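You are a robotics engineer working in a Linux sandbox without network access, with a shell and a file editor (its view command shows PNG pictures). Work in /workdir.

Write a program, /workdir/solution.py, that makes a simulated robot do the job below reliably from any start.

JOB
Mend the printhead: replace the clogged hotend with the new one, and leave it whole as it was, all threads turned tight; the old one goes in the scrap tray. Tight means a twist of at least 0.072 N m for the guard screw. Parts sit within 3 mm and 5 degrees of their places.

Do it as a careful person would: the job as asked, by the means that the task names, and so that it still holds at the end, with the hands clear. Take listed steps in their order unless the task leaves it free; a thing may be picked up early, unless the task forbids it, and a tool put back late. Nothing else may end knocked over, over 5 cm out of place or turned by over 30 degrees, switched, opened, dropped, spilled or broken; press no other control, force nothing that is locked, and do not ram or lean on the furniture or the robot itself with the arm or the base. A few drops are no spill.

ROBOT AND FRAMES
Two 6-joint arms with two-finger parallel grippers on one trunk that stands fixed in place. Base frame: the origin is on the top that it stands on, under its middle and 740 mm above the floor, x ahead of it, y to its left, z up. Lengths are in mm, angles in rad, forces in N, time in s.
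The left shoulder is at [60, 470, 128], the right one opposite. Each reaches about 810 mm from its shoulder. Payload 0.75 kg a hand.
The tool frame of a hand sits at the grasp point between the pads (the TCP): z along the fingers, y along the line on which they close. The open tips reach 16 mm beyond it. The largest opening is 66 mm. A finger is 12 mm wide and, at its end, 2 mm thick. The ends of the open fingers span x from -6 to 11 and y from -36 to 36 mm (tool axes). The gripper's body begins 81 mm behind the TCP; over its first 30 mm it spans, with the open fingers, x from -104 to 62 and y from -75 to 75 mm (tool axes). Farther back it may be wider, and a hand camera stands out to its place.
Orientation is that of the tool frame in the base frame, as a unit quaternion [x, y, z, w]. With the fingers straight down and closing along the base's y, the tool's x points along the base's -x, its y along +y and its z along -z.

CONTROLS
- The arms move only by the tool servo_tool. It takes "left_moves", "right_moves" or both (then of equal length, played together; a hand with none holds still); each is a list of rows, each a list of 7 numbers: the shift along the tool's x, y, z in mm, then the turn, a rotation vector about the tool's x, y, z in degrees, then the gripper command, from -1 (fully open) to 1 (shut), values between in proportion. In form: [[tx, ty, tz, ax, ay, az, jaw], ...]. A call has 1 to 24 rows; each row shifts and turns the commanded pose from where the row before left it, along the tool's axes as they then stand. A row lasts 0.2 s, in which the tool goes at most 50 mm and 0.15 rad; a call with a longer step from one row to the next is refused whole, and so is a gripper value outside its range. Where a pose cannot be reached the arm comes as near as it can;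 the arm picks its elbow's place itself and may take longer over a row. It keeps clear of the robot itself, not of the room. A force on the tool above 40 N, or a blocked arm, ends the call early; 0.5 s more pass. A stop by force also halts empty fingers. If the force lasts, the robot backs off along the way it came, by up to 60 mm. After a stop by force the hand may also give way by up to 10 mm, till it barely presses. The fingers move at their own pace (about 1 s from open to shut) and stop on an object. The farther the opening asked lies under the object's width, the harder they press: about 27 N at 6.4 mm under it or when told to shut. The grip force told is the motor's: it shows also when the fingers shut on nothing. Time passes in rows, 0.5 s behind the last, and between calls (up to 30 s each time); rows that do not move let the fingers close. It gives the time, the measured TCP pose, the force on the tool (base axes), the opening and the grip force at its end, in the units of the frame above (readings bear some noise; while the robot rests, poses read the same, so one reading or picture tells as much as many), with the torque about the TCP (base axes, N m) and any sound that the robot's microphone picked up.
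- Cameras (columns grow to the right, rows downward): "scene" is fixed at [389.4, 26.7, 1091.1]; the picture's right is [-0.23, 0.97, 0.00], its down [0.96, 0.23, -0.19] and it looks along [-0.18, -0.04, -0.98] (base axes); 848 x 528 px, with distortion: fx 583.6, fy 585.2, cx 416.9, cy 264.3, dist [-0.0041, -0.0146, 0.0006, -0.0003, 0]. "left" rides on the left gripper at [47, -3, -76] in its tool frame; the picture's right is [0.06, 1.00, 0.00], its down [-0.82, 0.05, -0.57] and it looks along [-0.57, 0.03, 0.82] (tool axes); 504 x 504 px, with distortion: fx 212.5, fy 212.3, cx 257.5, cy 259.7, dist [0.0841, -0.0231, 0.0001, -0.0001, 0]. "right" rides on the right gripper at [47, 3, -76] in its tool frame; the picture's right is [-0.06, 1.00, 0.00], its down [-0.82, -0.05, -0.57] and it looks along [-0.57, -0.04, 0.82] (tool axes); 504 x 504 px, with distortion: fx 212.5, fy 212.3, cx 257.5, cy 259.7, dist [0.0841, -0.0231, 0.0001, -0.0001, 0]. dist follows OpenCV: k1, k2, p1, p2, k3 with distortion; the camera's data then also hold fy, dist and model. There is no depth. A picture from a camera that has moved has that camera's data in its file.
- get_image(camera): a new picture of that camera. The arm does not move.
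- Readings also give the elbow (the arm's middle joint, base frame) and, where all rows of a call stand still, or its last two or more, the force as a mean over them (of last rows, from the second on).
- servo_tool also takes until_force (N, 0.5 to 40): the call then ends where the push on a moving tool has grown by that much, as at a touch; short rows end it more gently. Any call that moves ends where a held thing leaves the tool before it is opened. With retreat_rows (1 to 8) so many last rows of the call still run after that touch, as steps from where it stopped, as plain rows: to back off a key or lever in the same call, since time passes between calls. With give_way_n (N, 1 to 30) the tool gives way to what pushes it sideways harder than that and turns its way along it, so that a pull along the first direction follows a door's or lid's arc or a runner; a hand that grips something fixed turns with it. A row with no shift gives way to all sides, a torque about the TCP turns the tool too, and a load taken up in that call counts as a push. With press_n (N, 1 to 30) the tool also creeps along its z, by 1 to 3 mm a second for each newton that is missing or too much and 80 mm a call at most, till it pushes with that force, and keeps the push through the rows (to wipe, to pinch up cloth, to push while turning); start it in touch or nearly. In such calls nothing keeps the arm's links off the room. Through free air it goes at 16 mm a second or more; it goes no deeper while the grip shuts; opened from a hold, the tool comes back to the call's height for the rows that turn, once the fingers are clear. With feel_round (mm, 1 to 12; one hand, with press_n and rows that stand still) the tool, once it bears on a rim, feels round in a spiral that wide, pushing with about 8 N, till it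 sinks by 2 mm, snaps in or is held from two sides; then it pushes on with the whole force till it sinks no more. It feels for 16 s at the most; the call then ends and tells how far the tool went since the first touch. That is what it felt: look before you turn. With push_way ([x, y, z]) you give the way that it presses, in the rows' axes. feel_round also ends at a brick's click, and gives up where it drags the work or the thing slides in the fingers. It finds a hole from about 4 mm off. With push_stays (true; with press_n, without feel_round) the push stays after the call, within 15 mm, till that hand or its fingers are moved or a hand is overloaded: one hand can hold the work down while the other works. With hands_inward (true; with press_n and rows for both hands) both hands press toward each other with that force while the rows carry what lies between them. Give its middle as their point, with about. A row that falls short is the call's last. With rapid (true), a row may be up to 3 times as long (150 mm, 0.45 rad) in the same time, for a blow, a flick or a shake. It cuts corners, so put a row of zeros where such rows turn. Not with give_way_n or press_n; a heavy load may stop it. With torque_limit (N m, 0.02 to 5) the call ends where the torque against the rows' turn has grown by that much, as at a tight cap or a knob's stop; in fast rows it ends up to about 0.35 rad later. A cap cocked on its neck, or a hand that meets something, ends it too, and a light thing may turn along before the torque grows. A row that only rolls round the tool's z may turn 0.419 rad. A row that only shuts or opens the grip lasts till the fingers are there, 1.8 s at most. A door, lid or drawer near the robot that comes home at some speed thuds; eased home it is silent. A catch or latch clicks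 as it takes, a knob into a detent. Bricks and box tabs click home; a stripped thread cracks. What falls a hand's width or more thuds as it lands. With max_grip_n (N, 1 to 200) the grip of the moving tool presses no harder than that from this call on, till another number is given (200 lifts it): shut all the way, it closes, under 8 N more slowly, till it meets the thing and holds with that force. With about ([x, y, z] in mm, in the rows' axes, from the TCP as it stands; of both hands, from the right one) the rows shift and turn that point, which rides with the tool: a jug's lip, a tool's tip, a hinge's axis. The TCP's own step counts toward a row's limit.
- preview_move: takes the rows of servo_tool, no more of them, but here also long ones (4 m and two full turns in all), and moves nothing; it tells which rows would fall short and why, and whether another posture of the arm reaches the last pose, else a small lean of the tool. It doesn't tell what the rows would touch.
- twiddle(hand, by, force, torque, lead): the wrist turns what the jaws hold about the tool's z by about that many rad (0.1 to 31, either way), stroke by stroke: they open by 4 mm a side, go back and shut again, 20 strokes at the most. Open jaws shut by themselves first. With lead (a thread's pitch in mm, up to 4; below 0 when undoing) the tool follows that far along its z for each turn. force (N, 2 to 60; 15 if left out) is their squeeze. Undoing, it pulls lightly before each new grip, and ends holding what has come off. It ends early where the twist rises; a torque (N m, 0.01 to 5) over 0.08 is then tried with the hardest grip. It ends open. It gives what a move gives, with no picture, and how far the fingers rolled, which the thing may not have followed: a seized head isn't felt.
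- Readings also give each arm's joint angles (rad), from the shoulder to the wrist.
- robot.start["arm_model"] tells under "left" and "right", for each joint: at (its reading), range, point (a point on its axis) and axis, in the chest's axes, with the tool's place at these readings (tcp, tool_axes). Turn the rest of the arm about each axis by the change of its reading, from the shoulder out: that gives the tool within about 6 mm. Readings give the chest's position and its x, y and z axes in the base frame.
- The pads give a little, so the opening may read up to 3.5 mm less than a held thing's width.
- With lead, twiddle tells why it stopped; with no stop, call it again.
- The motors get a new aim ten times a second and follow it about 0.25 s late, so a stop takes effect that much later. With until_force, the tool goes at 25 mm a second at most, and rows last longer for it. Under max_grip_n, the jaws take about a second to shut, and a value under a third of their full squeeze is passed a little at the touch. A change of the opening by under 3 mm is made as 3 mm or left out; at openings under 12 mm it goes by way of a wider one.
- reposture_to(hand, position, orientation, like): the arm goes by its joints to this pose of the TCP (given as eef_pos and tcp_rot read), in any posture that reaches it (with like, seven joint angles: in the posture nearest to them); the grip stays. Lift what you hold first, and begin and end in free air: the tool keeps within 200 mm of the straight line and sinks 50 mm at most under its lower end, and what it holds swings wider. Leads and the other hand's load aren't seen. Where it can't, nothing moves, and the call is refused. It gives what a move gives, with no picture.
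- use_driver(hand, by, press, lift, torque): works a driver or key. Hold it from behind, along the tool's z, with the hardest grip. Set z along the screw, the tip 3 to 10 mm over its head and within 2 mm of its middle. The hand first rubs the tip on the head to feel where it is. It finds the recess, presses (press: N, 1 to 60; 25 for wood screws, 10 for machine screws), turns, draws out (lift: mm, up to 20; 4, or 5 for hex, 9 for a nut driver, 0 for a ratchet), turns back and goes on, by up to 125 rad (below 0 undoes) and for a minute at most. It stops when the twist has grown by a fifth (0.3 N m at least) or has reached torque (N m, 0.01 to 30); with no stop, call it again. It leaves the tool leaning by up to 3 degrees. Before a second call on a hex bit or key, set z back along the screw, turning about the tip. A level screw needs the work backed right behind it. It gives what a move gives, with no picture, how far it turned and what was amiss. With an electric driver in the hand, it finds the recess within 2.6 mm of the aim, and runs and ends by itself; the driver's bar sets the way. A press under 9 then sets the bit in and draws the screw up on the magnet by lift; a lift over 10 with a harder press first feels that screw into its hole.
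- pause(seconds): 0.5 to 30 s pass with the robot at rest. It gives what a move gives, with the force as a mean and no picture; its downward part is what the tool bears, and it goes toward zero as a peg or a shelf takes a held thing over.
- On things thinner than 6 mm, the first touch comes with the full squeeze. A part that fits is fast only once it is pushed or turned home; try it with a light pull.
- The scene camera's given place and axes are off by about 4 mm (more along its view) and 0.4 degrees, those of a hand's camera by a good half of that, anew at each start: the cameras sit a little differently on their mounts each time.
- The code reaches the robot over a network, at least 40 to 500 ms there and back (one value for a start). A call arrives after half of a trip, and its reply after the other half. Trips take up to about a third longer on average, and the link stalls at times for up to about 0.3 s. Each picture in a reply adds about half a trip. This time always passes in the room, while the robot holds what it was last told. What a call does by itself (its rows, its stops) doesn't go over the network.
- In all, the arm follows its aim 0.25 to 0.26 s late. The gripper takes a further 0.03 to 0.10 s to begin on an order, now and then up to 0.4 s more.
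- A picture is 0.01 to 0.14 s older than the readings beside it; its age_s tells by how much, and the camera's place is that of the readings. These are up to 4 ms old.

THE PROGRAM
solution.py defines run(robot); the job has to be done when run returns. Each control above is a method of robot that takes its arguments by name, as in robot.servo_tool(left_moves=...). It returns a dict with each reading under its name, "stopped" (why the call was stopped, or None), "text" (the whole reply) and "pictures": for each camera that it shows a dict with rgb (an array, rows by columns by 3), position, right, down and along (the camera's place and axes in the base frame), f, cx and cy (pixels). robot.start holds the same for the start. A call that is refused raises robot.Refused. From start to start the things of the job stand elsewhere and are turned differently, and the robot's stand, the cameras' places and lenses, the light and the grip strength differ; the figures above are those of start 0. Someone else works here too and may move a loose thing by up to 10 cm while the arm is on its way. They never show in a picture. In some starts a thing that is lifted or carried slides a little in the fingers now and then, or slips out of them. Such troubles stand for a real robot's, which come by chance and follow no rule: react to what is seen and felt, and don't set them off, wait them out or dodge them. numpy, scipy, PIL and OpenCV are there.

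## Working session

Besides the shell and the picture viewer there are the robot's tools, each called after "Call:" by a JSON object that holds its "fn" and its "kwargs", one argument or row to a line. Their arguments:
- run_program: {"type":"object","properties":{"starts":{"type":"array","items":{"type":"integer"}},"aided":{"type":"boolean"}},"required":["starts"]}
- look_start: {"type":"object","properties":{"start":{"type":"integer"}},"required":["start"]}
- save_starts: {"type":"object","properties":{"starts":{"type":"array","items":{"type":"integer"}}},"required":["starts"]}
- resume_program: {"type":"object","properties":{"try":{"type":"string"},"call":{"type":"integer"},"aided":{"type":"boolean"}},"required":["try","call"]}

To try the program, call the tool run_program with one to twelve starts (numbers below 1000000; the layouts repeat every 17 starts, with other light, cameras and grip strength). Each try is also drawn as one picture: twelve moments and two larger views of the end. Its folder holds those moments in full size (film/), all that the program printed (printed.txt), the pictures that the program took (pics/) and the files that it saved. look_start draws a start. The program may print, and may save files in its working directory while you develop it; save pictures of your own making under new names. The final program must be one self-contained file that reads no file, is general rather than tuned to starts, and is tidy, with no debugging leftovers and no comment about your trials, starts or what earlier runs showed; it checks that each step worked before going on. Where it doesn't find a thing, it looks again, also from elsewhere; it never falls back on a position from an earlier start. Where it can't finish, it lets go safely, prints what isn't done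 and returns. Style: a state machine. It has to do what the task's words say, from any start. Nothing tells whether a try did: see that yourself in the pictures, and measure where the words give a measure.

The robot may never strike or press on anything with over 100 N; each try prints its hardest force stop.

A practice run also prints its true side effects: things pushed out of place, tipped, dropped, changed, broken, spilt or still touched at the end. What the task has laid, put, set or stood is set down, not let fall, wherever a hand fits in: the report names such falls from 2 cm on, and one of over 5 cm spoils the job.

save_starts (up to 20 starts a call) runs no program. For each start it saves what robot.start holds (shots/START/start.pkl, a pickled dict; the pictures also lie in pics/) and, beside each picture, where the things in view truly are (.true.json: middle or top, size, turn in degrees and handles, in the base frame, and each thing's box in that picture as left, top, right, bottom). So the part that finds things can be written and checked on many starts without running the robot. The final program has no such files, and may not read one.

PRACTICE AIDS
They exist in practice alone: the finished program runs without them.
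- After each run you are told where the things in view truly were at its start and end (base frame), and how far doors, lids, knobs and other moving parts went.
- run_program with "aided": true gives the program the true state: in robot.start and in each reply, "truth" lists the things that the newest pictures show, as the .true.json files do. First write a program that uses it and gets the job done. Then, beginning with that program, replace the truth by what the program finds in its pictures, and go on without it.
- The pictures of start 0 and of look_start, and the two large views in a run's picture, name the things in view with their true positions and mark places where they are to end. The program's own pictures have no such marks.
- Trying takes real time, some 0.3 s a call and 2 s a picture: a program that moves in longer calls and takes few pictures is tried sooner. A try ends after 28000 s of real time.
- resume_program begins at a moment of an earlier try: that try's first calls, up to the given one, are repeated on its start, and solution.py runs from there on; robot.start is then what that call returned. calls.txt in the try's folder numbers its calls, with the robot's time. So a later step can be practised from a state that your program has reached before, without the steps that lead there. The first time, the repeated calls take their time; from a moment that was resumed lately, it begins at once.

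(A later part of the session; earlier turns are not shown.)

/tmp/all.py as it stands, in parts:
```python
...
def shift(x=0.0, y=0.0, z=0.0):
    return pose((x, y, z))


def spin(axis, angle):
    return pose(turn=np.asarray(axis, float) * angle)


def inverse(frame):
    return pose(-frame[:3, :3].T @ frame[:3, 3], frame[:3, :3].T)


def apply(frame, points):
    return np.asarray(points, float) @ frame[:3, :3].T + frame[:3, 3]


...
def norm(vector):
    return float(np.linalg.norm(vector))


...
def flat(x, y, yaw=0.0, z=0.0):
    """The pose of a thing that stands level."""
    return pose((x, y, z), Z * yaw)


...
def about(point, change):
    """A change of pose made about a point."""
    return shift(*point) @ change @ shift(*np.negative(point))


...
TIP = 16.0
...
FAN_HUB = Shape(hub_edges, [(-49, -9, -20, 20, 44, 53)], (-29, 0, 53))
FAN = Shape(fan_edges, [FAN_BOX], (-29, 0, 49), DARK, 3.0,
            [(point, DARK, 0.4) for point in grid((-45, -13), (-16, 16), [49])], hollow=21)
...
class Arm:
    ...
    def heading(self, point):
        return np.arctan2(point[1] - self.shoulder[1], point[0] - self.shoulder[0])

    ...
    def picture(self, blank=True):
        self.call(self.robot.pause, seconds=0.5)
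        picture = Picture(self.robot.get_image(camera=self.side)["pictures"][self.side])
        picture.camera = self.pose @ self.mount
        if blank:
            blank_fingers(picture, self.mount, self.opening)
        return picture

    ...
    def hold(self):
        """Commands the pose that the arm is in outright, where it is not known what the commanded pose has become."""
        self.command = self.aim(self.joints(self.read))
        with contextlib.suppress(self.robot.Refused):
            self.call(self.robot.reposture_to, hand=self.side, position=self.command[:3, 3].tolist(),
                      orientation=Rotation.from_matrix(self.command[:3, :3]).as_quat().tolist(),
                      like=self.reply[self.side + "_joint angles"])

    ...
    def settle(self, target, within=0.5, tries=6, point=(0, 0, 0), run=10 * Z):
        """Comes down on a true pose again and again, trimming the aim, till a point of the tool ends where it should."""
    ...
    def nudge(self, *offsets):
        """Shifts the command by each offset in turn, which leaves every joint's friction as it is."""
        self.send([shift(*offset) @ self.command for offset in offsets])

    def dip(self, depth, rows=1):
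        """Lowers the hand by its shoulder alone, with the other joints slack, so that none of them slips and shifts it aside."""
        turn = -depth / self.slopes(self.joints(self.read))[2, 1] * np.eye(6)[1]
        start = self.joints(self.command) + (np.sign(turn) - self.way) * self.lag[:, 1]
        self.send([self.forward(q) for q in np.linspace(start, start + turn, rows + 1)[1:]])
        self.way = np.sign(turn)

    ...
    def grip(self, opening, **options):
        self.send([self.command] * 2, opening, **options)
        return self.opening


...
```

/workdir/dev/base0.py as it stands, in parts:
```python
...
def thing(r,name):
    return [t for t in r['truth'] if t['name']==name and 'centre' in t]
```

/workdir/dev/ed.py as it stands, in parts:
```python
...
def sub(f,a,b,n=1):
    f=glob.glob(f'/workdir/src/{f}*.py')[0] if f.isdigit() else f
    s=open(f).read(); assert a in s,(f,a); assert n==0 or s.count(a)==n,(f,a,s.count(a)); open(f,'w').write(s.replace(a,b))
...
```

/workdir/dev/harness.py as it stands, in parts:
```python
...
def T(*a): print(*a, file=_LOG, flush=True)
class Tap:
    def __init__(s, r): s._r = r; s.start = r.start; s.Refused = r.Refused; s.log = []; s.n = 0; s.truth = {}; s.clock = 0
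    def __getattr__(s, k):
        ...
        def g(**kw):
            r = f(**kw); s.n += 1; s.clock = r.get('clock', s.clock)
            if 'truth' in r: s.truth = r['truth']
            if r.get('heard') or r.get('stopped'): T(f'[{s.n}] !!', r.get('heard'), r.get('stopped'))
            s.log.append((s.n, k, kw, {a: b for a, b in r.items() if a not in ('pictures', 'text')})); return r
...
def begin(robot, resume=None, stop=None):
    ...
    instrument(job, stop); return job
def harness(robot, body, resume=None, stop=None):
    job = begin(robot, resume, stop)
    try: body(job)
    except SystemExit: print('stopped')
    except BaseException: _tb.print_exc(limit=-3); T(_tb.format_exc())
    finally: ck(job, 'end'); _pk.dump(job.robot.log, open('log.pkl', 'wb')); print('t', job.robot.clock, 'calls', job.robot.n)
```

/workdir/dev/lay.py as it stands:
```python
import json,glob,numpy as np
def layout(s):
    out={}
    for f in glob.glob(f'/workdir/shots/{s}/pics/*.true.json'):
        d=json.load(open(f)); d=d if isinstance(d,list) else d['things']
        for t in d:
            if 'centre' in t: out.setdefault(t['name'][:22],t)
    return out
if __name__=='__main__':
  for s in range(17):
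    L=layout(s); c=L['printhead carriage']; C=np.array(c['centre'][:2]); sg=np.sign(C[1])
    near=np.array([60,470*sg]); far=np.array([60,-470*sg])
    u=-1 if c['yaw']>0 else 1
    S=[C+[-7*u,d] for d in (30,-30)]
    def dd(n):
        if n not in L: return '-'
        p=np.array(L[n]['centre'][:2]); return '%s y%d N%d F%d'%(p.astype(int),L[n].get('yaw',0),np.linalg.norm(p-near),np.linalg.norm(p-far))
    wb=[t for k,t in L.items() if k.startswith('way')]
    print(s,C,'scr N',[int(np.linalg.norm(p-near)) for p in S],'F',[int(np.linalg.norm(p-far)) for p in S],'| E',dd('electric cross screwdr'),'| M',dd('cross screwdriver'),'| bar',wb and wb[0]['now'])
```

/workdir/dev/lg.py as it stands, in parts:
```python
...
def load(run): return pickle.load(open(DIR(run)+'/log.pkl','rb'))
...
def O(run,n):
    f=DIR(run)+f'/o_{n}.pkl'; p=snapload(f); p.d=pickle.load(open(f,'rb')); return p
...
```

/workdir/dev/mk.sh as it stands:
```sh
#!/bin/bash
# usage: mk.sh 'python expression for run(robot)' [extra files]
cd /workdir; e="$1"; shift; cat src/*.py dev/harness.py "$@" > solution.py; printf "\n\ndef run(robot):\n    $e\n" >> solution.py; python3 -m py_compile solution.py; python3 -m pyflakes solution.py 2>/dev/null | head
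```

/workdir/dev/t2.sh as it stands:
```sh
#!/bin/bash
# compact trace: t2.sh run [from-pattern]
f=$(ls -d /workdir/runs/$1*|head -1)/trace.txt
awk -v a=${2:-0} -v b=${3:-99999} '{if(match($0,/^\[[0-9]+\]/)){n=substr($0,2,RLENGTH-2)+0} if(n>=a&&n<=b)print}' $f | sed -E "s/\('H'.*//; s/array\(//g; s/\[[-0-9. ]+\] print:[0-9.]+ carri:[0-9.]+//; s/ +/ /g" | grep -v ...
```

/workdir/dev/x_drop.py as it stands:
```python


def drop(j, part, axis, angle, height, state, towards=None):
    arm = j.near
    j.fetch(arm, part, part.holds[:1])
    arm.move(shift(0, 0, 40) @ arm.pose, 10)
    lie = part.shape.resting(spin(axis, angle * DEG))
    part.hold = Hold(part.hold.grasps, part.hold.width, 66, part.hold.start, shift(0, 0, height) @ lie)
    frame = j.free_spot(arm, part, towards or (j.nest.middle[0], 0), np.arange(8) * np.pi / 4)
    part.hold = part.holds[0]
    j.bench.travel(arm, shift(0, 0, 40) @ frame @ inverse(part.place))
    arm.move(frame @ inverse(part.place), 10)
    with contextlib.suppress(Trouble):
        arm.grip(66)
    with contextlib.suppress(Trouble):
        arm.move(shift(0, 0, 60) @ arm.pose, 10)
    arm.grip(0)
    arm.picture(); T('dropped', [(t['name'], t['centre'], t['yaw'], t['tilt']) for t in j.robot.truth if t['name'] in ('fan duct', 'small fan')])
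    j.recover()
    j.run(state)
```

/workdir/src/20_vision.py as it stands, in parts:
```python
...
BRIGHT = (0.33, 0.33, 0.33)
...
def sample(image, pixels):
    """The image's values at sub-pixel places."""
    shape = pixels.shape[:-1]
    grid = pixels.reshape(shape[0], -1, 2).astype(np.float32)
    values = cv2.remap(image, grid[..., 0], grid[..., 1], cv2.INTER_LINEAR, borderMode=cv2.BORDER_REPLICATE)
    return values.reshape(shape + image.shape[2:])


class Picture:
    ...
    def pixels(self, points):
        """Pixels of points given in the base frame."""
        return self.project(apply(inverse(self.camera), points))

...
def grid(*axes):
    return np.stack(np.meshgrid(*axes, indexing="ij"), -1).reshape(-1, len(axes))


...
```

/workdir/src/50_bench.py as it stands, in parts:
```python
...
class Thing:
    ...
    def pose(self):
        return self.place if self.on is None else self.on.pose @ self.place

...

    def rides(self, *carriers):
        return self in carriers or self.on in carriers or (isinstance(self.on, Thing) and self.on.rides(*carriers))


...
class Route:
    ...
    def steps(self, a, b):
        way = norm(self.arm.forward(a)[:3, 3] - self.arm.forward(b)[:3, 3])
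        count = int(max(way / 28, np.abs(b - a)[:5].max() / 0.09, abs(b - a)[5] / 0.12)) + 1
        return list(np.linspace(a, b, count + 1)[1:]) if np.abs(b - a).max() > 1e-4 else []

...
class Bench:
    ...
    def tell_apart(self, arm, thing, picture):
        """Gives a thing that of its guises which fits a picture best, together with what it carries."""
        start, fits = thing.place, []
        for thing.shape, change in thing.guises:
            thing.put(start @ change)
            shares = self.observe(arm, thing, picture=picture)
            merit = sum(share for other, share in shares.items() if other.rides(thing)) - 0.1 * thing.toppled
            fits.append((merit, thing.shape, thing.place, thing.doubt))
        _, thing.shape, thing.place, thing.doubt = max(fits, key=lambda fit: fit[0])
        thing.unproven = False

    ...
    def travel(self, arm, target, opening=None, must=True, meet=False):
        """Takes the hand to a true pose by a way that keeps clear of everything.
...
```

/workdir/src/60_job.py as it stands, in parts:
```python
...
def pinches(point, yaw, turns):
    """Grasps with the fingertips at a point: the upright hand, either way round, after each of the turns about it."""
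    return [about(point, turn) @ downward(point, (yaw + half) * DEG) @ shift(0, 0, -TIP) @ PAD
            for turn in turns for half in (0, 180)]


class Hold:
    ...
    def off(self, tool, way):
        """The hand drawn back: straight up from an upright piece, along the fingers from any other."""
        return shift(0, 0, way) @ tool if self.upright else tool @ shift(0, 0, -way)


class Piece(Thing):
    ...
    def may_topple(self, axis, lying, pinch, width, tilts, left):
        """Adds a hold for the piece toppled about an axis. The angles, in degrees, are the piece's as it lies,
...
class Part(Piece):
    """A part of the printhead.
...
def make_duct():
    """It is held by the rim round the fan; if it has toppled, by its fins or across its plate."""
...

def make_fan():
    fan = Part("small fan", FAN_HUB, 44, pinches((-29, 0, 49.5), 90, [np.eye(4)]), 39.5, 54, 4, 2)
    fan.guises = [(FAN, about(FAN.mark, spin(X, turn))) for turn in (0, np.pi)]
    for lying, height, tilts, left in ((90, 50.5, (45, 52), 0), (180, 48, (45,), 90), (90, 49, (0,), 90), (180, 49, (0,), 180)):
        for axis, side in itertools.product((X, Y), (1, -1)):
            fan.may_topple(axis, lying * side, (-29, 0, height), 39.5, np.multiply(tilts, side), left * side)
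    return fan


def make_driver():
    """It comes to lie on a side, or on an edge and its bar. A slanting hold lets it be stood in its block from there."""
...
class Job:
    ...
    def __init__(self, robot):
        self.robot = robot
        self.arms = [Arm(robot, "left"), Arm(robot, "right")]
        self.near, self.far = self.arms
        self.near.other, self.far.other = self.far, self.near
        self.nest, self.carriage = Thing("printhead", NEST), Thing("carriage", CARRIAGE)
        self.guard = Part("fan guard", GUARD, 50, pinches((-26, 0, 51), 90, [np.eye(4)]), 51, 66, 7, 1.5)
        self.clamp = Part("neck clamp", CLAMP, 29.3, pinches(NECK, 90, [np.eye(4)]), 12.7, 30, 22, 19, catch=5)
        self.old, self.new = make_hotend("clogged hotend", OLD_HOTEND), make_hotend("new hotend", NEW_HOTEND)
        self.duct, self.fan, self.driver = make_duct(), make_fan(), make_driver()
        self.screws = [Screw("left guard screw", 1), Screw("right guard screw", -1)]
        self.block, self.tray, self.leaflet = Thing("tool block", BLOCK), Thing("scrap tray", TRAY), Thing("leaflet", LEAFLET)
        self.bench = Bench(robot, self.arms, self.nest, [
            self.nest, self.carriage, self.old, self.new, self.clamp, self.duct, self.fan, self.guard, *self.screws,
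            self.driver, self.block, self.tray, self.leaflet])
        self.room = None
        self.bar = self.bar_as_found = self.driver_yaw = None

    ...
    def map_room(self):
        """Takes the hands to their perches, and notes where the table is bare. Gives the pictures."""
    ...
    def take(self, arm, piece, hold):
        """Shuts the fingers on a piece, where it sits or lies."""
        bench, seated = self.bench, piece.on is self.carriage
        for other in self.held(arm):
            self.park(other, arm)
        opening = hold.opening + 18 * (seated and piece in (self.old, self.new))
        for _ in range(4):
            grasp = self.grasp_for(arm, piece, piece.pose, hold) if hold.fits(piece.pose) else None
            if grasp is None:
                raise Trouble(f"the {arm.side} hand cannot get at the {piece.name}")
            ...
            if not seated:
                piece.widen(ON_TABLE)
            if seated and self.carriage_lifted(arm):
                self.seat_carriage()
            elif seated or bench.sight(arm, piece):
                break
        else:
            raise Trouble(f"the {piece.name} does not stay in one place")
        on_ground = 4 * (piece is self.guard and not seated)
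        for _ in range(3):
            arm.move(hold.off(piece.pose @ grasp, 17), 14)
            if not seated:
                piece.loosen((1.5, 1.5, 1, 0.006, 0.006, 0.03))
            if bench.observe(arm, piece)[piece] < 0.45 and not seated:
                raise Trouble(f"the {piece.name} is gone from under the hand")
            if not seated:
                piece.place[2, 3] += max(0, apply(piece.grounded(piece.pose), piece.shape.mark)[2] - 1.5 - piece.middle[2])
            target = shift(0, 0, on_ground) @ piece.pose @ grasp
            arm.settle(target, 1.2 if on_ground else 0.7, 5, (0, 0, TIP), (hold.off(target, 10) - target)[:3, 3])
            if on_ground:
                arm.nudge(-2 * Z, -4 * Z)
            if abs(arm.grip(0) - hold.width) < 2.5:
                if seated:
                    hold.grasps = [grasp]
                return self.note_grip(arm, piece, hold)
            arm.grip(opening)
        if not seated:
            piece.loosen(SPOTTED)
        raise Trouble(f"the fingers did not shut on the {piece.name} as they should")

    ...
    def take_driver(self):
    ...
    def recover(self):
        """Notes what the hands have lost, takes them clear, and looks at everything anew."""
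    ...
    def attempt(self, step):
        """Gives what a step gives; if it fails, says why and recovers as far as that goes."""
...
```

```bash
cd /workdir && cat dev/reobs.py dev/sn.py | head -60; sed -n 1,346p src/20_vision.py | grep -n "def \|^class \|^[A-Z_, ]* = " 
```

```text
import sys,glob,pickle; sys.path.insert(0,'/workdir/dev')
from lg import *
_J={}
def again(run,n):
    """job in the state before observation n, its arm, the picture"""
    folder=DIR(run) if not run.startswith('/') else run
    if folder not in _J:
        class R:
            start=pickle.load(open(folder+'/start.pkl','rb')); Refused=KeyError
        _J[folder]=Job(R)
    job=_J[folder]; p=snapload(folder+f'/o_{n}.pkl'); p.d=pickle.load(open(folder+f'/o_{n}.pkl','rb')); d=p.d['before']
    arms={a.side:a for a in job.arms}; th={t.name:t for t in job.bench.all}
    for a,v in zip(job.arms,d['arms']): a.__dict__.update(v)
    job.near=arms[d['near']]; job.far=job.near.other
    for k,v in d['things'].items():
        t=th[k]; t.place,t.doubt=v['place'],v['doubt']; t.on=v['on'] and (arms if v['on'][0]=='arm' else th)[v['on'][1]]
    arm=arms[p.d['side']]; p.camera=arm.pose@arm.mount
    return job,arm,p,[th[s] for s in p.d['subjects']]
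def obs_list(folder): return sorted(int(f.split('o_')[-1][:-4]) for f in glob.glob(folder+'/o_*.pkl'))
def truth(p,name): return [t for t in p.truth if t['name']==name]
import pickle,sys,glob
sys.path.insert(0,'/workdir/dev')
for f in sorted(glob.glob('/workdir/src/*.py')): exec(open(f).read())
from crop import crop,sheet
np.set_printoptions(suppress=True,linewidth=200,precision=2)
def snapload(f):
    d=pickle.load(open(f,'rb')); p=Picture.__new__(Picture); p.rgb=d['rgb'].astype(np.float32); p.log=np.log(cv2.GaussianBlur(p.rgb,(0,0),0.8)+8)
    p.camera=d['cam']; p.focal=d['focal']; p.centre=d['centre']; p.dist=d['dist']; p.clear=d['clear'].astype(np.float32); p.tool=d['tool']; p.read=d['read']; p.truth=d['truth']; return p
def on_plane(p,px,F,axis,val):
    """pixel -> point in frame F on the plane coordinate[axis]=val"""
    o=apply(inverse(F),p.camera[:3,3]); r=p.rays(px)@F[:3,:3]
    return o+r*((val-o[axis])/r[:,axis:axis+1])
def rectify(p,F,axis,val,a0,a1,b0,b1,s=5,gamma=.7,tick=10):
    """orthophoto of the plane axis=val in frame F; other two axes span a0..a1 (right), b0..b1 (up)"""
    from PIL import Image,ImageDraw
    A=np.arange(a0,a1,1/s)+.5/s; B=np.arange(b1,b0,-1/s)-.5/s; g=np.zeros((len(B),len(A),3)); o=[k for k in range(3) if k!=axis]
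    g[...,o[0]]=A[None]; g[...,o[1]]=B[:,None]; g[...,axis]=val
    px=p.pixels(apply(F,g)).astype(np.float32); im=cv2.remap(p.rgb,px[...,0],px[...,1],cv2.INTER_CUBIC)
    im=Image.fromarray((255*(np.clip(im,0,255)/255)**gamma).astype('uint8')); d=ImageDraw.Draw(im)
    for x in range(int(np.ceil(a0/tick))*tick,int(a1),tick):
        d.text(((x-a0)*s-6,0),str(x),fill='cyan')
        for y in range(int(np.ceil(b0/tick))*tick,int(b1),tick): d.rectangle([(x-a0)*s-1,(b1-y)*s-1,(x-a0)*s,(b1-y)*s],fill='cyan')
    for y in range(int(np.ceil(b0/tick))*tick,int(b1),tick): d.text((0,(b1-y)*s-5),str(y),fill='cyan')
    return im
H2=flat(188,70)
def fixcam(p,H=H2,shapes=None,verbose=True):
    shapes=shapes or [NEST,CARRIAGE]; C=p.camera
    sc=lambda x:[(s,inverse(C@from_twist(x))@H) for s in shapes]
    f=Fit(p,sc,[3,3,3,.015,.015,.015],(8,6,4,3,2,1.5)); p.camera=C@from_twist(f.x)
    if verbose: print(f.x*[1,1,1,57,57,57],f.spread*[1,1,1,57,57,57],f.hits,f.shown)
    return p
def over(p,placed,box=None,s=2,gamma=.7):
    from PIL import Image
    box=box or (0,0,p.rgb.shape[1],p.rgb.shape[0]); x0,y0,x1,y1=box
    im=np.array(crop(p.rgb.astype('uint8'),*box,s,gamma,False))
    pl=[(sh,inverse(p.camera)@T) for sh,T in placed]
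    for rows,(sh,T) in zip(visible_edges(p,pl),pl):
        if not len(rows): continue
        spot,nrm,found=find_steps(p,T,rows,2); found=found>.12; px=p.project(apply(T,rows[:,:3]))
        ok=found&(np.abs(((px-spot)*nrm).sum(1))<0.8)
7:TEAL = (-1.0, 0.5, 0.5)
8:YELLOW = (0.7, 0.3, -1.0)
9:GREEN = (-0.6, 1.0, -0.4)
10:NOT_RED, NOT_BLUE = (-1.0, 1.0, 0.0), (0.0, 1.0, -1.0)
11:RED = (1.0, -0.7, -0.3)
12:CRIMSON = (0.6, -1.2, 0.6)
13:BLUE = (-0.7, -0.3, 1.0)
14:PURE_BLUE = (-0.2, -0.8, 1.0)
15:ORANGE = (1.0, -0.4, -0.6)
16:PALE = (-0.7, 0.0, 1.0)
17:WHITE = (-0.2, 0.3, 0.9)
18:STEEL = (-0.7, -0.3, 1.0)
19:DARK = (-0.33, -0.33, -0.33)
20:BRIGHT = (0.33, 0.33, 0.33)
21:ANY = (0.0, 0.0, 0.0)
24:def sample(image, pixels):
32:class Picture:
35:    def __init__(self, data):
46:    def project(self, points):
56:    def pixels(self, points):
60:    def shows(self, points):
65:def grid(*axes):
69:def rectangle(x0, x1, y0, y1, step=5.0, margin=3.0):
77:def circle(x, y, radius, count=12):
83:def hole(ring):
87:def edges(points, outward, along, colour):
92:def outline(ring, low, high, eye, colour):
101:def silhouette(box, radius, eye, colour, step=4.0):
120:def cylinder(start, end, radius, eye, colour, step=3.0):
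128:class Shape:
136:    def __init__(self, edges_from, boxes=(), mark=(0, 0, 0), tint=BRIGHT, grain=4.0, skin=(), hollow=0):
143:    def hides(self, points, eye):
152:    def own_edges(self, eye):
156:    def resting(self, turn):
160:    def distance(self, points):
166:def joint_silhouette(boxes, eye, colour):
173:def visible_edges(picture, placed, blockers=()):
191:def find_steps(picture, frame, rows, reach):
216:class Fit:
224:    def __init__(self, picture, scene, sigma, reaches=(5, 3, 2, 1.5), start=None, blockers=()):
231:    def refine(self, picture, scene, reach):
248:        def misses(x):
270:def contrast(picture, shape, frames, width):
284:def scatter(picture, shape, frame_at, width):
294:def search(picture, shape, lie, middle=(150, 0), span=(400, 480), blockers=()):
317:    def skin_match(frames):
338:        def at(x):
```

```bash
cd /workdir && cat > /tmp/v.py <<'EOF'
import sys; sys.path.insert(0,'/workdir/dev')
from reobs import *
for n,truth in ((634,'up'),(644,'up'),(647,'up'),(708,'down'),(722,'down'),(732,'down'),(735,'down'),(786,'up'),(789,'up'),(792,'up'),(669,'side'),(679,'side'),(756,'side'),(766,'side')):
    p=O('084',n); T=p.d['placed']['small fan']
    eye=apply(inverse(T),p.camera[:3,3])
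    face=54 if eye[2]>49 else 44
    hub=sample(p.log,p.pixels(apply(T,grid((-31,-29,-27),(-2,0,2),[face-1.5*np.sign(face-49)]))))@BRIGHT
    cor=sample(p.log,p.pixels(apply(T,grid((-45,-13),(-16,16),[face]))))@BRIGHT
    print(n,truth,'eye',(eye-(-29,0,49)).round(), 'hub-frame %.2f'%(np.median(hub)-np.median(cor)), cor.round(2))
EOF
python3 /tmp/v.py; sed -n 128,215p src/20_vision.py; sed -n 294,346p src/20_vision.py
```

```text
634 up eye [ -54.  -53. -165.] hub-frame 0.98 [3.55 3.96 3.62 3.92]
644 up eye [   7. -127.   64.] hub-frame 0.80 [3.65 3.73 3.56 3.77]
647 up eye [  8. 107. -47.] hub-frame 0.82 [3.76 3.55 3.83 3.49]
708 down eye [   9.   40. -138.] hub-frame 0.42 [3.27 3.74 3.27 4.09]
722 down eye [ -14.   74. -163.] hub-frame -0.02 [3.27 3.54 3.54 3.66]
732 down eye [-129.    8.  -67.] hub-frame 0.13 [3.86 4.39 3.82 4.32]
735 down eye [-106.    7.  -49.] hub-frame 0.11 [3.96 4.63 4.02 4.57]
786 up eye [-49.   5. 134.] hub-frame 1.16 [4.14 4.49 4.09 4.3 ]
789 up eye [ 71. -20. 167.] hub-frame 0.68 [3.57 3.69 3.47 3.82]
792 up eye [ -7.  41. 140.] hub-frame 1.12 [3.55 4.01 3.36 4.21]
669 side eye [ 66. 165. -35.] hub-frame 0.24 [3.47 3.79 3.41 3.43]
679 side eye [  4.  65. 136.] hub-frame 0.26 [2.98 3.23 2.83 3.26]
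756 side eye [-165.   73.   14.] hub-frame 0.33 [4.12 3.52 3.71 3.61]
766 side eye [-53.   9. 134.] hub-frame 1.27 [3.32 3.35 3.09 3.08]
class Shape:
    """A thing's look and bulk.

    edges(eye) gives its edge samples and boxes (x0, x1, y0, y1, z0, z1) its bulk. A search starts where
    its mark, a point, has the tint or lies in a gap of it no wider than hollow, and goes in steps of grain.
    skin lists (point, colour, least): there the thing has at least so much more of that colour than the table.
    """

    def __init__(self, edges_from, boxes=(), mark=(0, 0, 0), tint=BRIGHT, grain=4.0, skin=(), hollow=0):
        self.edges, self.skin, self.hollow = edges_from, skin, hollow
        self.boxes = np.array(boxes, float).reshape(-1, 3, 2)
        self.mark, self.tint, self.grain = np.array(mark, float), tint, grain
        self.points = np.vstack([np.zeros((0, 3))] + [grid(*(np.linspace(a, b, int((b - a) / 19) + 2) for a, b in box))
                                                      for box in self.boxes])

    def hides(self, points, eye):
        if not len(self.boxes):
            return np.zeros(len(points), bool)
        way = unit(eye - points)
        way[np.abs(way) < 1e-6] = 1e-6
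        cuts = (self.boxes[:, None] - points[None, :, :, None]) / way[None, :, :, None]
        enter, leave = cuts.min(3).max(2), cuts.max(3).min(2)
        return ((enter < leave) & (leave > 5.5) & (enter < np.linalg.norm(eye - points, axis=1))).any(0)

    def own_edges(self, eye):
        rows = np.vstack([np.zeros((0, 12))] + self.edges(eye))
        return rows[~self.hides(rows[:, :3], eye)]

    def resting(self, turn):
        """The pose in which the shape, turned so, touches the table, with its mark over the origin."""
        return shift(*-apply(turn, self.mark)[:2], -apply(turn, self.points)[:, 2].min()) @ turn

    def distance(self, points):
        """How far points lie from the bulk; below 0 inside it."""
        beyond = np.maximum(self.boxes[:, None, :, 0] - points, points - self.boxes[:, None, :, 1])
        return (np.linalg.norm(np.maximum(beyond, 0), axis=2) + np.minimum(beyond.max(2), 0)).min(0)


def joint_silhouette(boxes, eye, colour):
    """The outline, as seen from eye, of several boxes of one colour taken together."""
    rows = np.vstack([silhouette(box, 0.3, eye, colour, 3) for box in boxes])
    beside = rows[:, :3] + 1.2 * rows[:, 3:6]
    return rows[~Shape(None, boxes).hides(beside + 150 * unit(beside - eye), eye)]


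def visible_edges(picture, placed, blockers=()):
    """For (shape, pose in the camera's frame) pairs: the edge samples of each that the picture can show."""
    everything = [*placed, *blockers]
    eyes = [inverse(frame)[:3, 3] for _, frame in everything]
    found = []
    for index, (shape, frame) in enumerate(placed):
        rows = shape.own_edges(eyes[index])
        if len(rows):
            points = apply(frame, rows[:, :3])
            shown = (sample(picture.clear, picture.project(points)) > 0.99) & (points[:, 2] > 10)
            for other, (other_shape, other_frame) in enumerate(everything):
                if other != index:
                    shown &= ~other_shape.hides(apply(inverse(other_frame), points), eyes[other])
            rows = rows[shown]
        found.append(rows)
    return found


def find_steps(picture, frame, rows, reach):
    """Looks across each edge sample for its step of colour: gives places, normals and the steps' heights."""
    spot = picture.project(apply(frame, rows[:, :3]))
    along = unit(picture.project(apply(frame, rows[:, :3] + 0.1 * rows[:, 6:9])) - spot)
    outward = picture.project(apply(frame, rows[:, :3] + 0.1 * rows[:, 3:6])) - spot
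    normal = along[:, ::-1] * (-1, 1)
    normal *= np.where((normal * outward).sum(1, keepdims=True) < 0, -1, 1)
    offsets = np.arange(-reach - 2, reach + 2.01, 0.5)
    across = spot[:, None] + normal[:, None] * offsets[:, None]
    profile = sum(sample(picture.rgb, across + along[:, None] * k) for k in (-1, 0, 1)) / 3
    change = np.log((profile[:, 1:-7] + 8) / (profile[:, 7:-1] + 8))
    steps = np.where(rows[:, 9:].any(1, keepdims=True), (change * rows[:, None, 9:]).sum(2), np.abs(change).mean(2))
    every = np.arange(len(rows))
    best = (np.minimum(steps, 0.35) + 0.2 * steps - 0.06 * (offsets[4:-4] / reach) ** 2).argmax(1)
    height = steps[every, best]
    best += 4
    blend = (profile * unit(profile[every, best - 3] - profile[every, best + 3])[:, None]).sum(2)
    slope = blend[:, :-2] - blend[:, 2:]
    near = np.clip(best[:, None] - 1 + np.arange(-2, 3), 1, slope.shape[1] - 2)
    peak = near[every, slope[every[:, None], near].argmax(1)]
    before, at, after = (slope[every, peak + k] for k in (-1, 0, 1))
    offset = offsets[peak + 1] + 0.5 * np.clip(0.5 * (before - after) / np.minimum(before - 2 * at + after, -1e-3), -1, 1)
    return spot + normal * offset[:, None], normal, height


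def search(picture, shape, lie, middle=(150, 0), span=(400, 480), blockers=()):
    """Looks for a thing on the table within span of middle, and not behind the blockers (shape, pose).

    lie is its pose but for its place and yaw. Gives (how sure, pose) pairs, the surest first.
    """
    xs, ys = (np.arange(-half, half, shape.grain) + at for at, half in zip(middle, span))
    cells = grid(xs, ys, apply(lie, shape.mark)[2:]).reshape(len(xs), len(ys), 3)
    to_camera = inverse(picture.camera)
    shown = picture.shows(cells) & (apply(to_camera, cells)[..., 2] > 30)
    if not shown.any():
        return []
    colours = sample(picture.log, picture.pixels(cells))
    warmth = colours @ ORANGE
    ground = np.median(colours[shown & (warmth >= np.median(warmth[shown]))], axis=0)
    tint = np.where(shown, (colours - ground) @ shape.tint, 0)
    for blocker, frame in blockers:
        tinted, into = tint > 0.1, inverse(frame)
        tint[tinted] *= ~blocker.hides(apply(into, cells[tinted]), apply(into, picture.camera[:3, 3]))
    marked = cv2.dilate(np.uint8(tint > np.clip(0.45 * tint.max(), 0.12, 0.5)), np.ones((3, 3), np.uint8))
    marked = cv2.morphologyEx(marked, cv2.MORPH_CLOSE, np.ones([int(shape.hollow / shape.grain) | 1] * 2, np.uint8))
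    patches = cv2.connectedComponents(marked)[1]
    radius = np.abs(apply(lie, shape.points) - apply(lie, shape.mark))[:, :2].max()

    def skin_match(frames):
        """For each pose, how well the skin's colours are where they belong, from 0 to 1."""
        if not shape.skin:
            return np.ones(len(frames))
        points, wanted, least = map(np.array, zip(*shape.skin))
        points = points @ frames[:, :3, :3].transpose(0, 2, 1) + frames[:, None, :3, 3]
        more = ((sample(picture.log, picture.pixels(points)) - ground) * wanted).sum(2)
        return (np.clip(more / least, 0, 1) * picture.shows(points)).mean(1) ** 2

    guesses = []
    for patch in np.argsort(-np.bincount(patches.ravel(), np.maximum(tint, 0).ravel() ** 2)[1:])[:14] + 1:
        places = cells[patches == patch] * (1, 1, 0)
        places = places[np.argsort(-tint[patches == patch])[:700]]
        width = max(0.8 * shape.grain, 1.5 * norm(places.mean(0) - picture.camera[:3, 3]) / picture.focal[0])
        for yaw in np.linspace(0, 2 * np.pi, 4 * int(1.2 * radius / shape.grain + 1), endpoint=False):
            frames = np.tile(spin(Z, yaw) @ shift(*-apply(lie, shape.mark)[:2]) @ lie, (len(places), 1, 1))
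            frames[:, :3, 3] += places
            scores = contrast(picture, shape, to_camera @ frames, width) * skin_match(frames)
            guesses.append((scores.max(), frames[scores.argmax()]))
    found = []
    for _, frame in sorted(guesses, key=lambda guess: -guess[0])[:8]:
        def at(x):
            return about(apply(frame, shape.mark), from_twist(x)) @ frame

        reach = max(3.0, 1.3 * shape.grain * picture.focal[0] / norm(frame[:3, 3] - picture.camera[:3, 3]))
        sigma = [shape.grain, shape.grain, 1.5, 0.02, 0.02, shape.grain / radius]
        fit = Fit(picture, lambda x: [(shape, to_camera @ at(x))], sigma, np.geomspace(reach, 1.5, 4))
        whole = len(shape.own_edges(apply(inverse(frame), picture.camera[:3, 3])))
        found.append((fit.firm[0] / max(fit.shown[0], 0.6 * whole, 1) * skin_match(at(fit.x)[None])[0], at(fit.x)))
    return sorted(found, key=lambda pair: -pair[0])
```

```bash
cd /workdir && cat dev/ed.py && python3 - <<'EOF'
import sys; sys.path.insert(0,'/workdir/dev')
from ed import *
sub('60','''def make_fan():
    fan = Part("small fan", FAN_HUB, 44, pinches((-29, 0, 49.5), 90, [np.eye(4)]), 39.5, 54, 4, 2)
    fan.guises = [(FAN, about(FAN.mark, spin(X, turn))) for turn in (0, np.pi)]
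    for lying, height, tilts, left in ((90, 50.5, (45, 52), 0), (180, 48, (45,), 90), (90, 49, (0,), 90), (180, 49, (0,), 180)):
        for axis, side in itertools.product((X, Y), (1, -1)):
            fan.may_topple(axis, lying * side, (-29, 0, height), 39.5, np.multiply(tilts, side), left * side)
    return fan
''','''class Fan(Part):
    """It stays on the duct unless that falls. From its back it is turned over in two steps."""

    def __init__(self):
        super().__init__("small fan", FAN_HUB, 44, pinches((-29, 0, 49.5), 90, [np.eye(4)]), 39.5, 54, 4, 3.2)
        self.guises = [(FAN, about(FAN.mark, spin(X, turn))) for turn in (0, np.pi)]
        for lying, height, tilts, left in ((90, 50.5, (45, 52), 0), (180, 48, (45,), 90), (90, 49, (0,), 90), (180, 49, (0,), 180)):
            for axis, side in itertools.product((X, Y), (1, -1)):
                self.may_topple(axis, lying * side, (-29, 0, height), 39.5, np.multiply(tilts, side), left * side)

    def likeness(self, picture):
        """Only the top has a light sticker on its hub."""
        side = np.sign(apply(inverse(self.pose), picture.camera[:3, 3])[2] - 49)
        hub, frame = (np.median(sample(picture.log, picture.pixels(apply(self.pose, points))) @ BRIGHT)
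                      for points in (grid((-31, -27), (-2, 2), [49 + 3.5 * side]), grid((-45, -13), (-16, 16), [49 + 5 * side])))
        return side * (hub - frame - 0.45)
''')
sub('60','make_duct(), make_fan(), make_driver()','make_duct(), Fan(), make_driver()')
sub('50','''    def rides(self, *carriers):''','''    def likeness(self, picture):
        """What, besides its outline, speaks for the thing lying as it is taken to."""
        return -0.1 * self.toppled

    def rides(self, *carriers):''')
sub('50','if other.rides(thing)) - 0.1 * thing.toppled','if other.rides(thing)) + thing.likeness(picture)')
sub('60','''        on_ground = 4 * (piece is self.guard and not seated)
''','''        hover = 0 if seated or not hold.upright else {self.guard: 4, self.duct: 3}.get(piece, 0)
''')
sub('60','''            target = shift(0, 0, on_ground) @ piece.pose @ grasp
            arm.settle(target, 1.2 if on_ground else 0.7, 5, (0, 0, TIP), (hold.off(target, 10) - target)[:3, 3])
            if on_ground:
                arm.nudge(-2 * Z, -4 * Z)
''','''            target = piece.pose @ grasp
            arm.settle(shift(0, 0, hover) @ target, 1.2 if hover else 0.7, 5, (0, 0, TIP), (hold.off(target, 10) - target)[:3, 3])
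            if hover and piece is self.guard:
                arm.nudge(-2 * Z, -4 * Z)
            elif hover:
                arm.dip(np.clip(arm.pose[2, 3] - target[2, 3] - 0.3, 0.1, 6), 2)
''')
sub('60','''        """Shuts the fingers on a piece, where it sits or lies."""''','''        """Shuts the fingers on a piece, where it sits or lies. They take aim above the table, and above the duct, which tips."""''')
EOF
python3 - <<'EOF'
s=open('/workdir/dev/harness.py').read()
s=s.replace("            r = f(**kw); s.n += 1;","            if s.n > s.limit: raise SystemExit\n            r = f(**kw); s.n += 1;").replace("s.truth = {}; s.clock = 0","s.truth = {}; s.clock = 0; s.limit = 1500")
s=s.replace("def harness(robot, body, resume=None, stop=None):\n    job = begin(robot, resume, stop)","def harness(robot, body, resume=None, stop=None, limit=1500):\n    job = begin(robot, resume, stop); job.robot.limit = job.robot.n + limit")
open('/workdir/dev/harness.py','w').write(s)
EOF
cat >> dev/x_drop.py <<'EOF'


def drop_driver(j, place, state):
    j.map_room(); j.take_driver(); far, d = j.far, j.driver
    j.bench.travel(far, flat(*place[:2], far.heading(place) - np.pi / 2, place[2]) @ inverse(d.place))
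    with contextlib.suppress(Trouble):
        far.grip(66)
    far.picture(); far.grip(0)
    far.picture(); T('dropped', [(t['name'], t.get('centre'), t.get('yaw'), t.get('tilt')) for t in j.robot.truth if 'driver' in t['name']])
    j.recover()
    j.attempt(j.take_driver)
    j.attempt(j.stow_driver)
EOF
dev/mk.sh "harness(robot, lambda j: drop_driver(j, (250, -130, 100), 'tighten'), resume=('080_start31',540), limit=220)" dev/x_drop.py; python3 dev/lint.py | head
```

```text
import glob
def sub(f,a,b,n=1):
    f=glob.glob(f'/workdir/src/{f}*.py')[0] if f.isdigit() else f
    s=open(f).read(); assert a in s,(f,a); assert n==0 or s.count(a)==n,(f,a,s.count(a)); open(f,'w').write(s.replace(a,b))
def between(f,a,b,new):
    f=glob.glob(f'/workdir/src/{f}*.py')[0] if f.isdigit() else f
    s=open(f).read(); i=s.index(a); j=s.index(b,i+1) if b else len(s); open(f,'w').write(s[:i]+new+s[j:])
undefined set()
unused []
attrs set()
lines 2452 long>130 17
```

Call:
{"fn": "resume_program", "kwargs": {
  "try": "080_start31",
  "call": 540,
  "aided": true
}}

```text
start 31: the program ran to its end; ended at 834 s after 80 calls; force stops 0; side effects: none; picture: runs/085_start31/film.png
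truly, at the start (base frame, mm): new hotend middle [202.0, -132.0, 11.0], turned 109.0 degrees; neck clamp middle [181.0, 70.0, 35.0], turned -90.0 degrees; fan duct middle [162.0, 70.0, 29.0], turned -90.0 degrees; small fan middle [159.0, 70.0, 49.0], turned -90.0 degrees; fan guard middle [162.0, 70.0, 53.0], turned -90.0 degrees; guard screw middle [181.0, 100.0, 54.0], turned -90.0 degrees; guard screw middle [181.0, 40.0, 54.0], turned -90.0 degrees; clogged hotend middle [156.0, 70.0, 23.0], turned -90.0 degrees; scrap tray top [68.0, -275.0, 4.0], turned -90.0 degrees; cross screwdriver middle [247.0, -241.0, 101.0], turned -109.0 degrees; leaflet middle [455.0, 44.0, 133.0], turned -84.0 degrees; electric cross screwdriver middle [221.0, -320.0, 159.0], turned -109.0 degrees; printhead carriage middle [188.0, 70.0, 30.0], turned -90.0 degrees; tool block middle [233.0, -280.0, 35.0], turned -109.0 degrees; scrap tray middle [68.0, -275.0, 13.0], turned -90.0 degrees; screw block middle [48.0, 240.0, 7.0], turned -90.0 degrees
truly, at the end (base frame, mm): new hotend middle [156.0, 71.0, 23.0], turned -91.0 degrees; neck clamp middle [181.0, 70.0, 35.0], turned -90.0 degrees; fan duct middle [209.0, 195.0, 19.0], turned -91.0 degrees; small fan middle [206.0, 195.0, 39.0], turned -91.0 degrees; fan guard middle [164.0, 69.0, 48.0], turned -90.0 degrees; guard screw middle [181.0, 100.0, 58.0], turned -108.0 degrees; guard screw middle [181.0, 40.0, 58.0], turned 72.0 degrees; clogged hotend middle [66.0, -272.0, 15.0], turned 177.0 degrees; scrap tray top [68.0, -275.0, 4.0], turned -90.0 degrees; cross screwdriver middle [247.0, -241.0, 101.0], turned -109.0 degrees; tool block middle [234.0, -280.0, 35.0], turned -109.0 degrees; screw block middle [48.0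, 240.0, 7.0], turned -90.0 degrees; electric cross screwdriver shaft middle [325.0, -21.0, 21.0], turned to 10692.0 degrees (shut 0.0, open 360.0); printhead carriage middle [188.0, 70.0, 30.0], turned -90.0 degrees; leaflet middle [535.0, 77.0, 133.0], turned -89.0 degrees; electric cross screwdriver middle [298.0, 79.0, 24.0], turned -165.0 degrees
truly, parts that move: way bar (green end pushed in: it drives in; red: o slides from -5 (shut) to 5 (open) mm: -5 at the start, -5 to -5 on the way, -5 at the end; electric cross screwdriver shaft turns from 0 (shut) to 360 (open) degrees: 10620.9 at the start, 10620.9 to 10692 on the way, 10692 at the end
Trouble: the right hand cannot get at the electric driver
Trouble: the tool block is not where it was
t 833.4 calls 620
```

```bash
cd /workdir; dev/t2.sh 085 540 960 200 | head -60
```

```text
=== take_driver call 547 t=713
[550] obs r - drive:0.94 est[ 217.7 -321.4 10.6] true[ 220. -321. 6.] y-108.4/None t1.0/[0.0, 0.02, 1.0]
[555] obs r - drive:0.92 block:0.74 est[ 217.3 -321.7 10.3] true[ 220. -321. 6.] y-108.0/None t1.1/[0.0, 0.02, 1.0] est[ 230.9 -280.3 37.9] true[ 234. -280. 35.] y-108.6/-109.0 t0.5/0
[565] obs r - drive:0.89 est[ 220. -320.6 104.4] true[ 222. -320. 100.] y-109.4/None t1.1/[0.0, 0.02, 1.0]
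[567] !! thud, thud, thud None
[568] !! thud None
dropped [('cross screwdriver', [247.0, -241.0, 101.0], -109.0, 1), ('electric cross screwdriver shaft', [325.0, -21.0, 21.0], None, None), ('electric cross screwdriver', [298.0, 79.0, 24.0], -165.0, 8
=== recover call 572 t=747
[574] t=749 > note_fall right electric driver
[577] t=753 > look_round
[584] spot electric driver False 
[584] spot clogged hotend ([ 61., -302.]), -93, [0., 0., 1.])) est[ 62.7 -270.2 13.6] true[ 66. -272. 15.] y177.1/177.0 t0.1/0
[594] spot electric driver ([341., -69.]), 152, [-1., 0., 0.])) 
=== take_driver call 594 t=787
[594] t=787 > fetch right electric driver 
[597] obs l hoten:0.00 clamp:0.68 duct:0.00 fan:0.00 guard:0.72 drive:0.64 est[332.3 -70.7 27.5] true[337. -69. 20.] y156.8/None t87.6/[-0.26, 0.97, 0.03] 
[597] spot electric driver ([333., -71.]), 149, [-1., 0., 0.])) est[332.5 -70.8 19. ] true[337. -69. 20.] y59.0/None t90.0/[-0.26, 0.97, 0.03]
[597] obs l hoten:0.00 clamp:0.68 duct:0.00 fan:0.00 guard:0.76 drive:0.60 est[337.6 -67.5 16. ] true[337. -69. 20.] y41.5/None t87.4/[-0.26, 0.97, 0.03] 
[597] t=795 > take right electric driver 1
[597] ## Trouble: the right hand cannot get at the electric driver
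=== recover call 597 t=795
[601] t=802 > look_round
[608] spot electric driver ([332., -71.]), -113, [-1., 0., -0.])) 
[608] spot clogged hotend ([ 61., -302.]), -93, [0., 0., 1.])) est[ 62.7 -270.2 13.6] true[ 66. -272. 15.] y177.1/177.0 t0.1/0
=== stow_driver call 608 t=808
[611] obs r - drive:0.00 est[ 171.8 -370. 100.6] true[337. -69. 20.] y-153.5/None t1.8/[-0.26, 0.97, 0.03]
[611] obs r - drive:0.00 est[ 171.8 -370. 100.6] true[337. -69. 20.] y-153.5/None t1.8/[-0.26, 0.97, 0.03]
[613] obs r - block:0.00 est[ 230.9 -280.3 37.9] true[ 234. -280. 35.] y-108.6/-109.0 t0.5/0
[613] ## Trouble: the tool block is not where it was
=== recover call 613 t=828
[616] t=832 > look_round
[620] spot electric driver False 
[620] spot clogged hotend ([ 61., -302.]), -93, [0., 0., 1.])) est[ 62.7 -270.2 13.6] true[ 66. -272. 15.] y177.1/177.0 t0.1/0
=== end call 620 t=833
[620] ## t 833.4 calls 620
```

View /workdir/runs/085_start31/film.png

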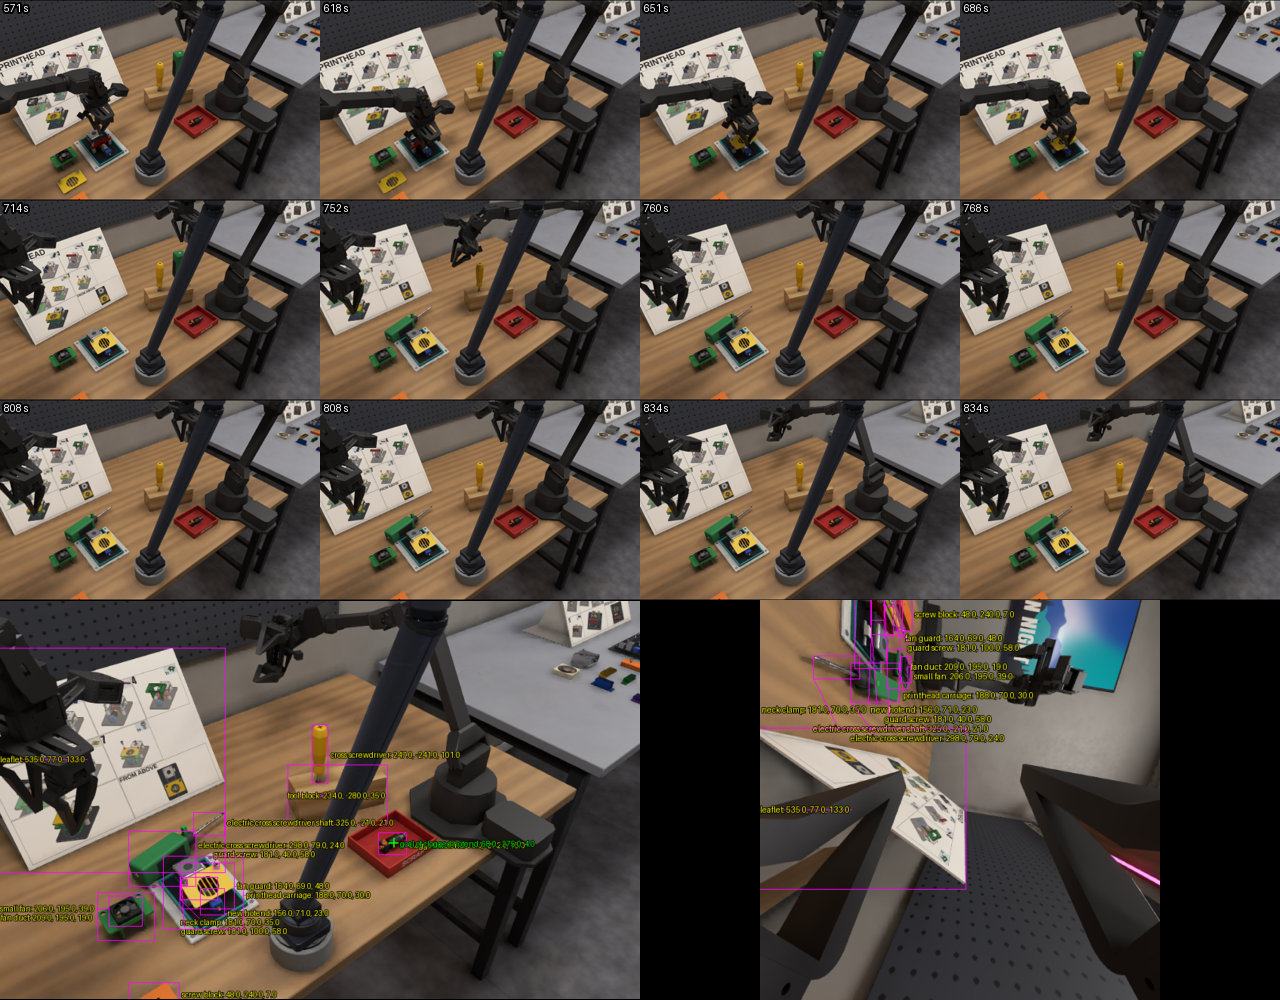

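```bash
cd /workdir && cat > /tmp/v.py <<'EOF'
import sys; sys.path.insert(0,'/workdir/dev')
from lg import *
for d in sorted(glob.glob('/workdir/runs/079*')+glob.glob('/workdir/runs/080*')):
    L=pickle.load(open(d+'/log.pkl','rb')); last={}; out=[]
    for n,k,kw,r in L:
        for t in r.get('truth',[]):
            if t['name'] in ('leaflet','tool block','scrap tray','screw block','printhead carriage','cross screwdriver','new hotend') and 'centre' in t and 'top' not in t:
                c=np.array(t['centre'])
                if t['name']=='new hotend' and (c[2]>14 or last.get('gone')): last['gone']=1; continue
                if t['name'] in last and norm((c-last[t['name']])[:2])>12: out.append(f"{t['name']}@{n} {last[t['name']][:2]}->{c[:2]}")
                last[t['name']]=c
    print(d[-11:],len(L),out)
EOF
python3 /tmp/v.py | cut -c1-260; for r in 18 20 21 26 28 29; do echo "-- $r"; grep "##" runs/080_start$r/trace.txt | cut -c1-90 | head -5; done
```

```text
079_start17 712 []
079_start19 785 []
079_start23 816 []
079_start24 871 []
079_start25 840 []
079_start27 305 []
080_start18 798 []
080_start20 938 ['new hotend@386 [198.   6.]->[211.  -4.]']
080_start21 872 ['printhead carriage@617 [ 89. 160.]->[101. 178.]', 'new hotend@654 [107.  31.]->[127.   4.]', 'printhead carriage@654 [101. 178.]->[123. 100.]']
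080_start22 884 []
080_start26 709 []
080_start28 592 []
080_start29 1468 []
080_start30 696 []
080_start31 707 []
080_start32 740 []
080_start33 743 []
080_start44 1319 []
-- 18
[395] ## Trouble: the new hotend does not sit right
[500] ## Trouble: the fan duct is not where it was
[539] ## Trouble: the fan duct is not where it was
[553] ## Trouble: the fan duct is not where it was
[567] ## Trouble: the fan duct is not where it was
-- 20
[248] ## Trouble: stopped in row 5 (right hand): the held thing left the tool; the command
[326] ## Trouble: the clogged hotend is not where it was
[389] ## Trouble: stopped in row 1 (right hand): the held thing left the tool; the command
[448] ## Trouble: the new hotend does not sit right
[527] ## Trouble: the new hotend does not sit right
-- 21
[85] ## Trouble: stopped in row 7 (right hand): the force on the tool passed its limit at 
[110] ## Trouble: stopped in row 15 (right hand): the force on the tool passed its limit a
[130] ## Trouble: stopped in row 15 (right hand): the force on the tool passed its limit a
[406] ## Trouble: stopped in row 7 (left hand): the force on the tool passed its limit at 
[435] ## Trouble: stopped in row 7 (left hand): the force on the tool passed its limit at 
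-- 26
[221] ## Trouble: the fan duct has slipped from the fingers
[257] ## Trouble: the fan duct is not to be seen
[293] ## Trouble: the fan duct is not to be seen
[482] ## Trouble: the fan duct is not where it was
[518] ## Trouble: the fan duct is not to be seen
-- 28
[339] ## Trouble: the new hotend is not where it was
[457] ## Trouble: the fan duct is not where it was
[477] ## Trouble: the fan duct is gone from under the hand
[521] ## Trouble: the fingers did not shut on the fan duct as they should
[542] ## Trouble: the fan duct is gone from under the hand
-- 29
[183] ## Trouble: the driver does not find its hole
[460] ## Trouble: the neck clamp is not where it was
[740] ## Trouble: stopped in row 13 (right hand): the held thing left the tool; the comman
[776] ## Trouble: the electric driver is not to be seen
[812] ## Trouble: the electric driver is not to be seen
```

```bash
cd /workdir && cat > /tmp/v.py <<'EOF'
import sys; sys.path.insert(0,'/workdir/dev')
from lg import *
for run in ('084','085'):
  last=None
  for n,k,kw,r in load(run):
    for t in r.get('truth',[]):
        if t['name']=='leaflet' and t['centre']!=last: print(run,n,t['centre'],t['yaw']); last=t['centre']
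EOF
python3 /tmp/v.py | head; timeout 400 python3 dev/dry.py "range(17)" "[0]" 2>&1 | tail -18 | cut -c1-150
```

```text
084 435 [455.0, 44.0, 133.0] -84.0
085 541 [455.0, 44.0, 133.0] -84.0
085 592 [535.0, 77.0, 133.0] -89.0
0 0 ok 274 521s 6cpu r:hotend1 l:hotend4 r:hotend3
1 0 ok 280 553s 6cpu l:hotend1 r:hotend4
2 0 ok 277 528s 6cpu l:hotend1 r:hotend4
3 0 ok 266 530s 8cpu r:hotend1 l:hotend4
4 0 ok 279 564s 10cpu l:hotend1 r:hotend4 l:hotend3
5 0 ok 275 529s 6cpu l:hotend1 r:hotend4
6 0 ok 277 536s 7cpu l:hotend1 r:hotend4 l:hotend1
7 0 ok 265 514s 5cpu l:hotend1 r:hotend4
8 0 ok 260 520s 8cpu l:hotend1 r:hotend4
9 0 ok 263 503s 14cpu l:hotend1 r:hotend4
10 0 ok 263 498s 8cpu l:hotend1 r:hotend4
11 0 ok 265 528s 7cpu l:hotend1 r:hotend4
12 0 ok 274 527s 6cpu l:hotend1 r:hotend4 l:hotend2
13 0 ok 263 515s 6cpu l:hotend1 r:hotend4
14 0 ok 283 554s 7cpu l:hotend1 r:hotend4 r:hotend2
15 0 ok 262 507s 6cpu l:hotend1 r:hotend4
16 0 ok 264 517s 5cpu l:hotend1 r:hotend4
```

```bash
cd /workdir && dev/mk.sh "harness(robot, lambda j: j.run(), limit=1250)" && rm -rf /tmp/src_086 && cp -r src /tmp/src_086
```

```text
(no output)
```

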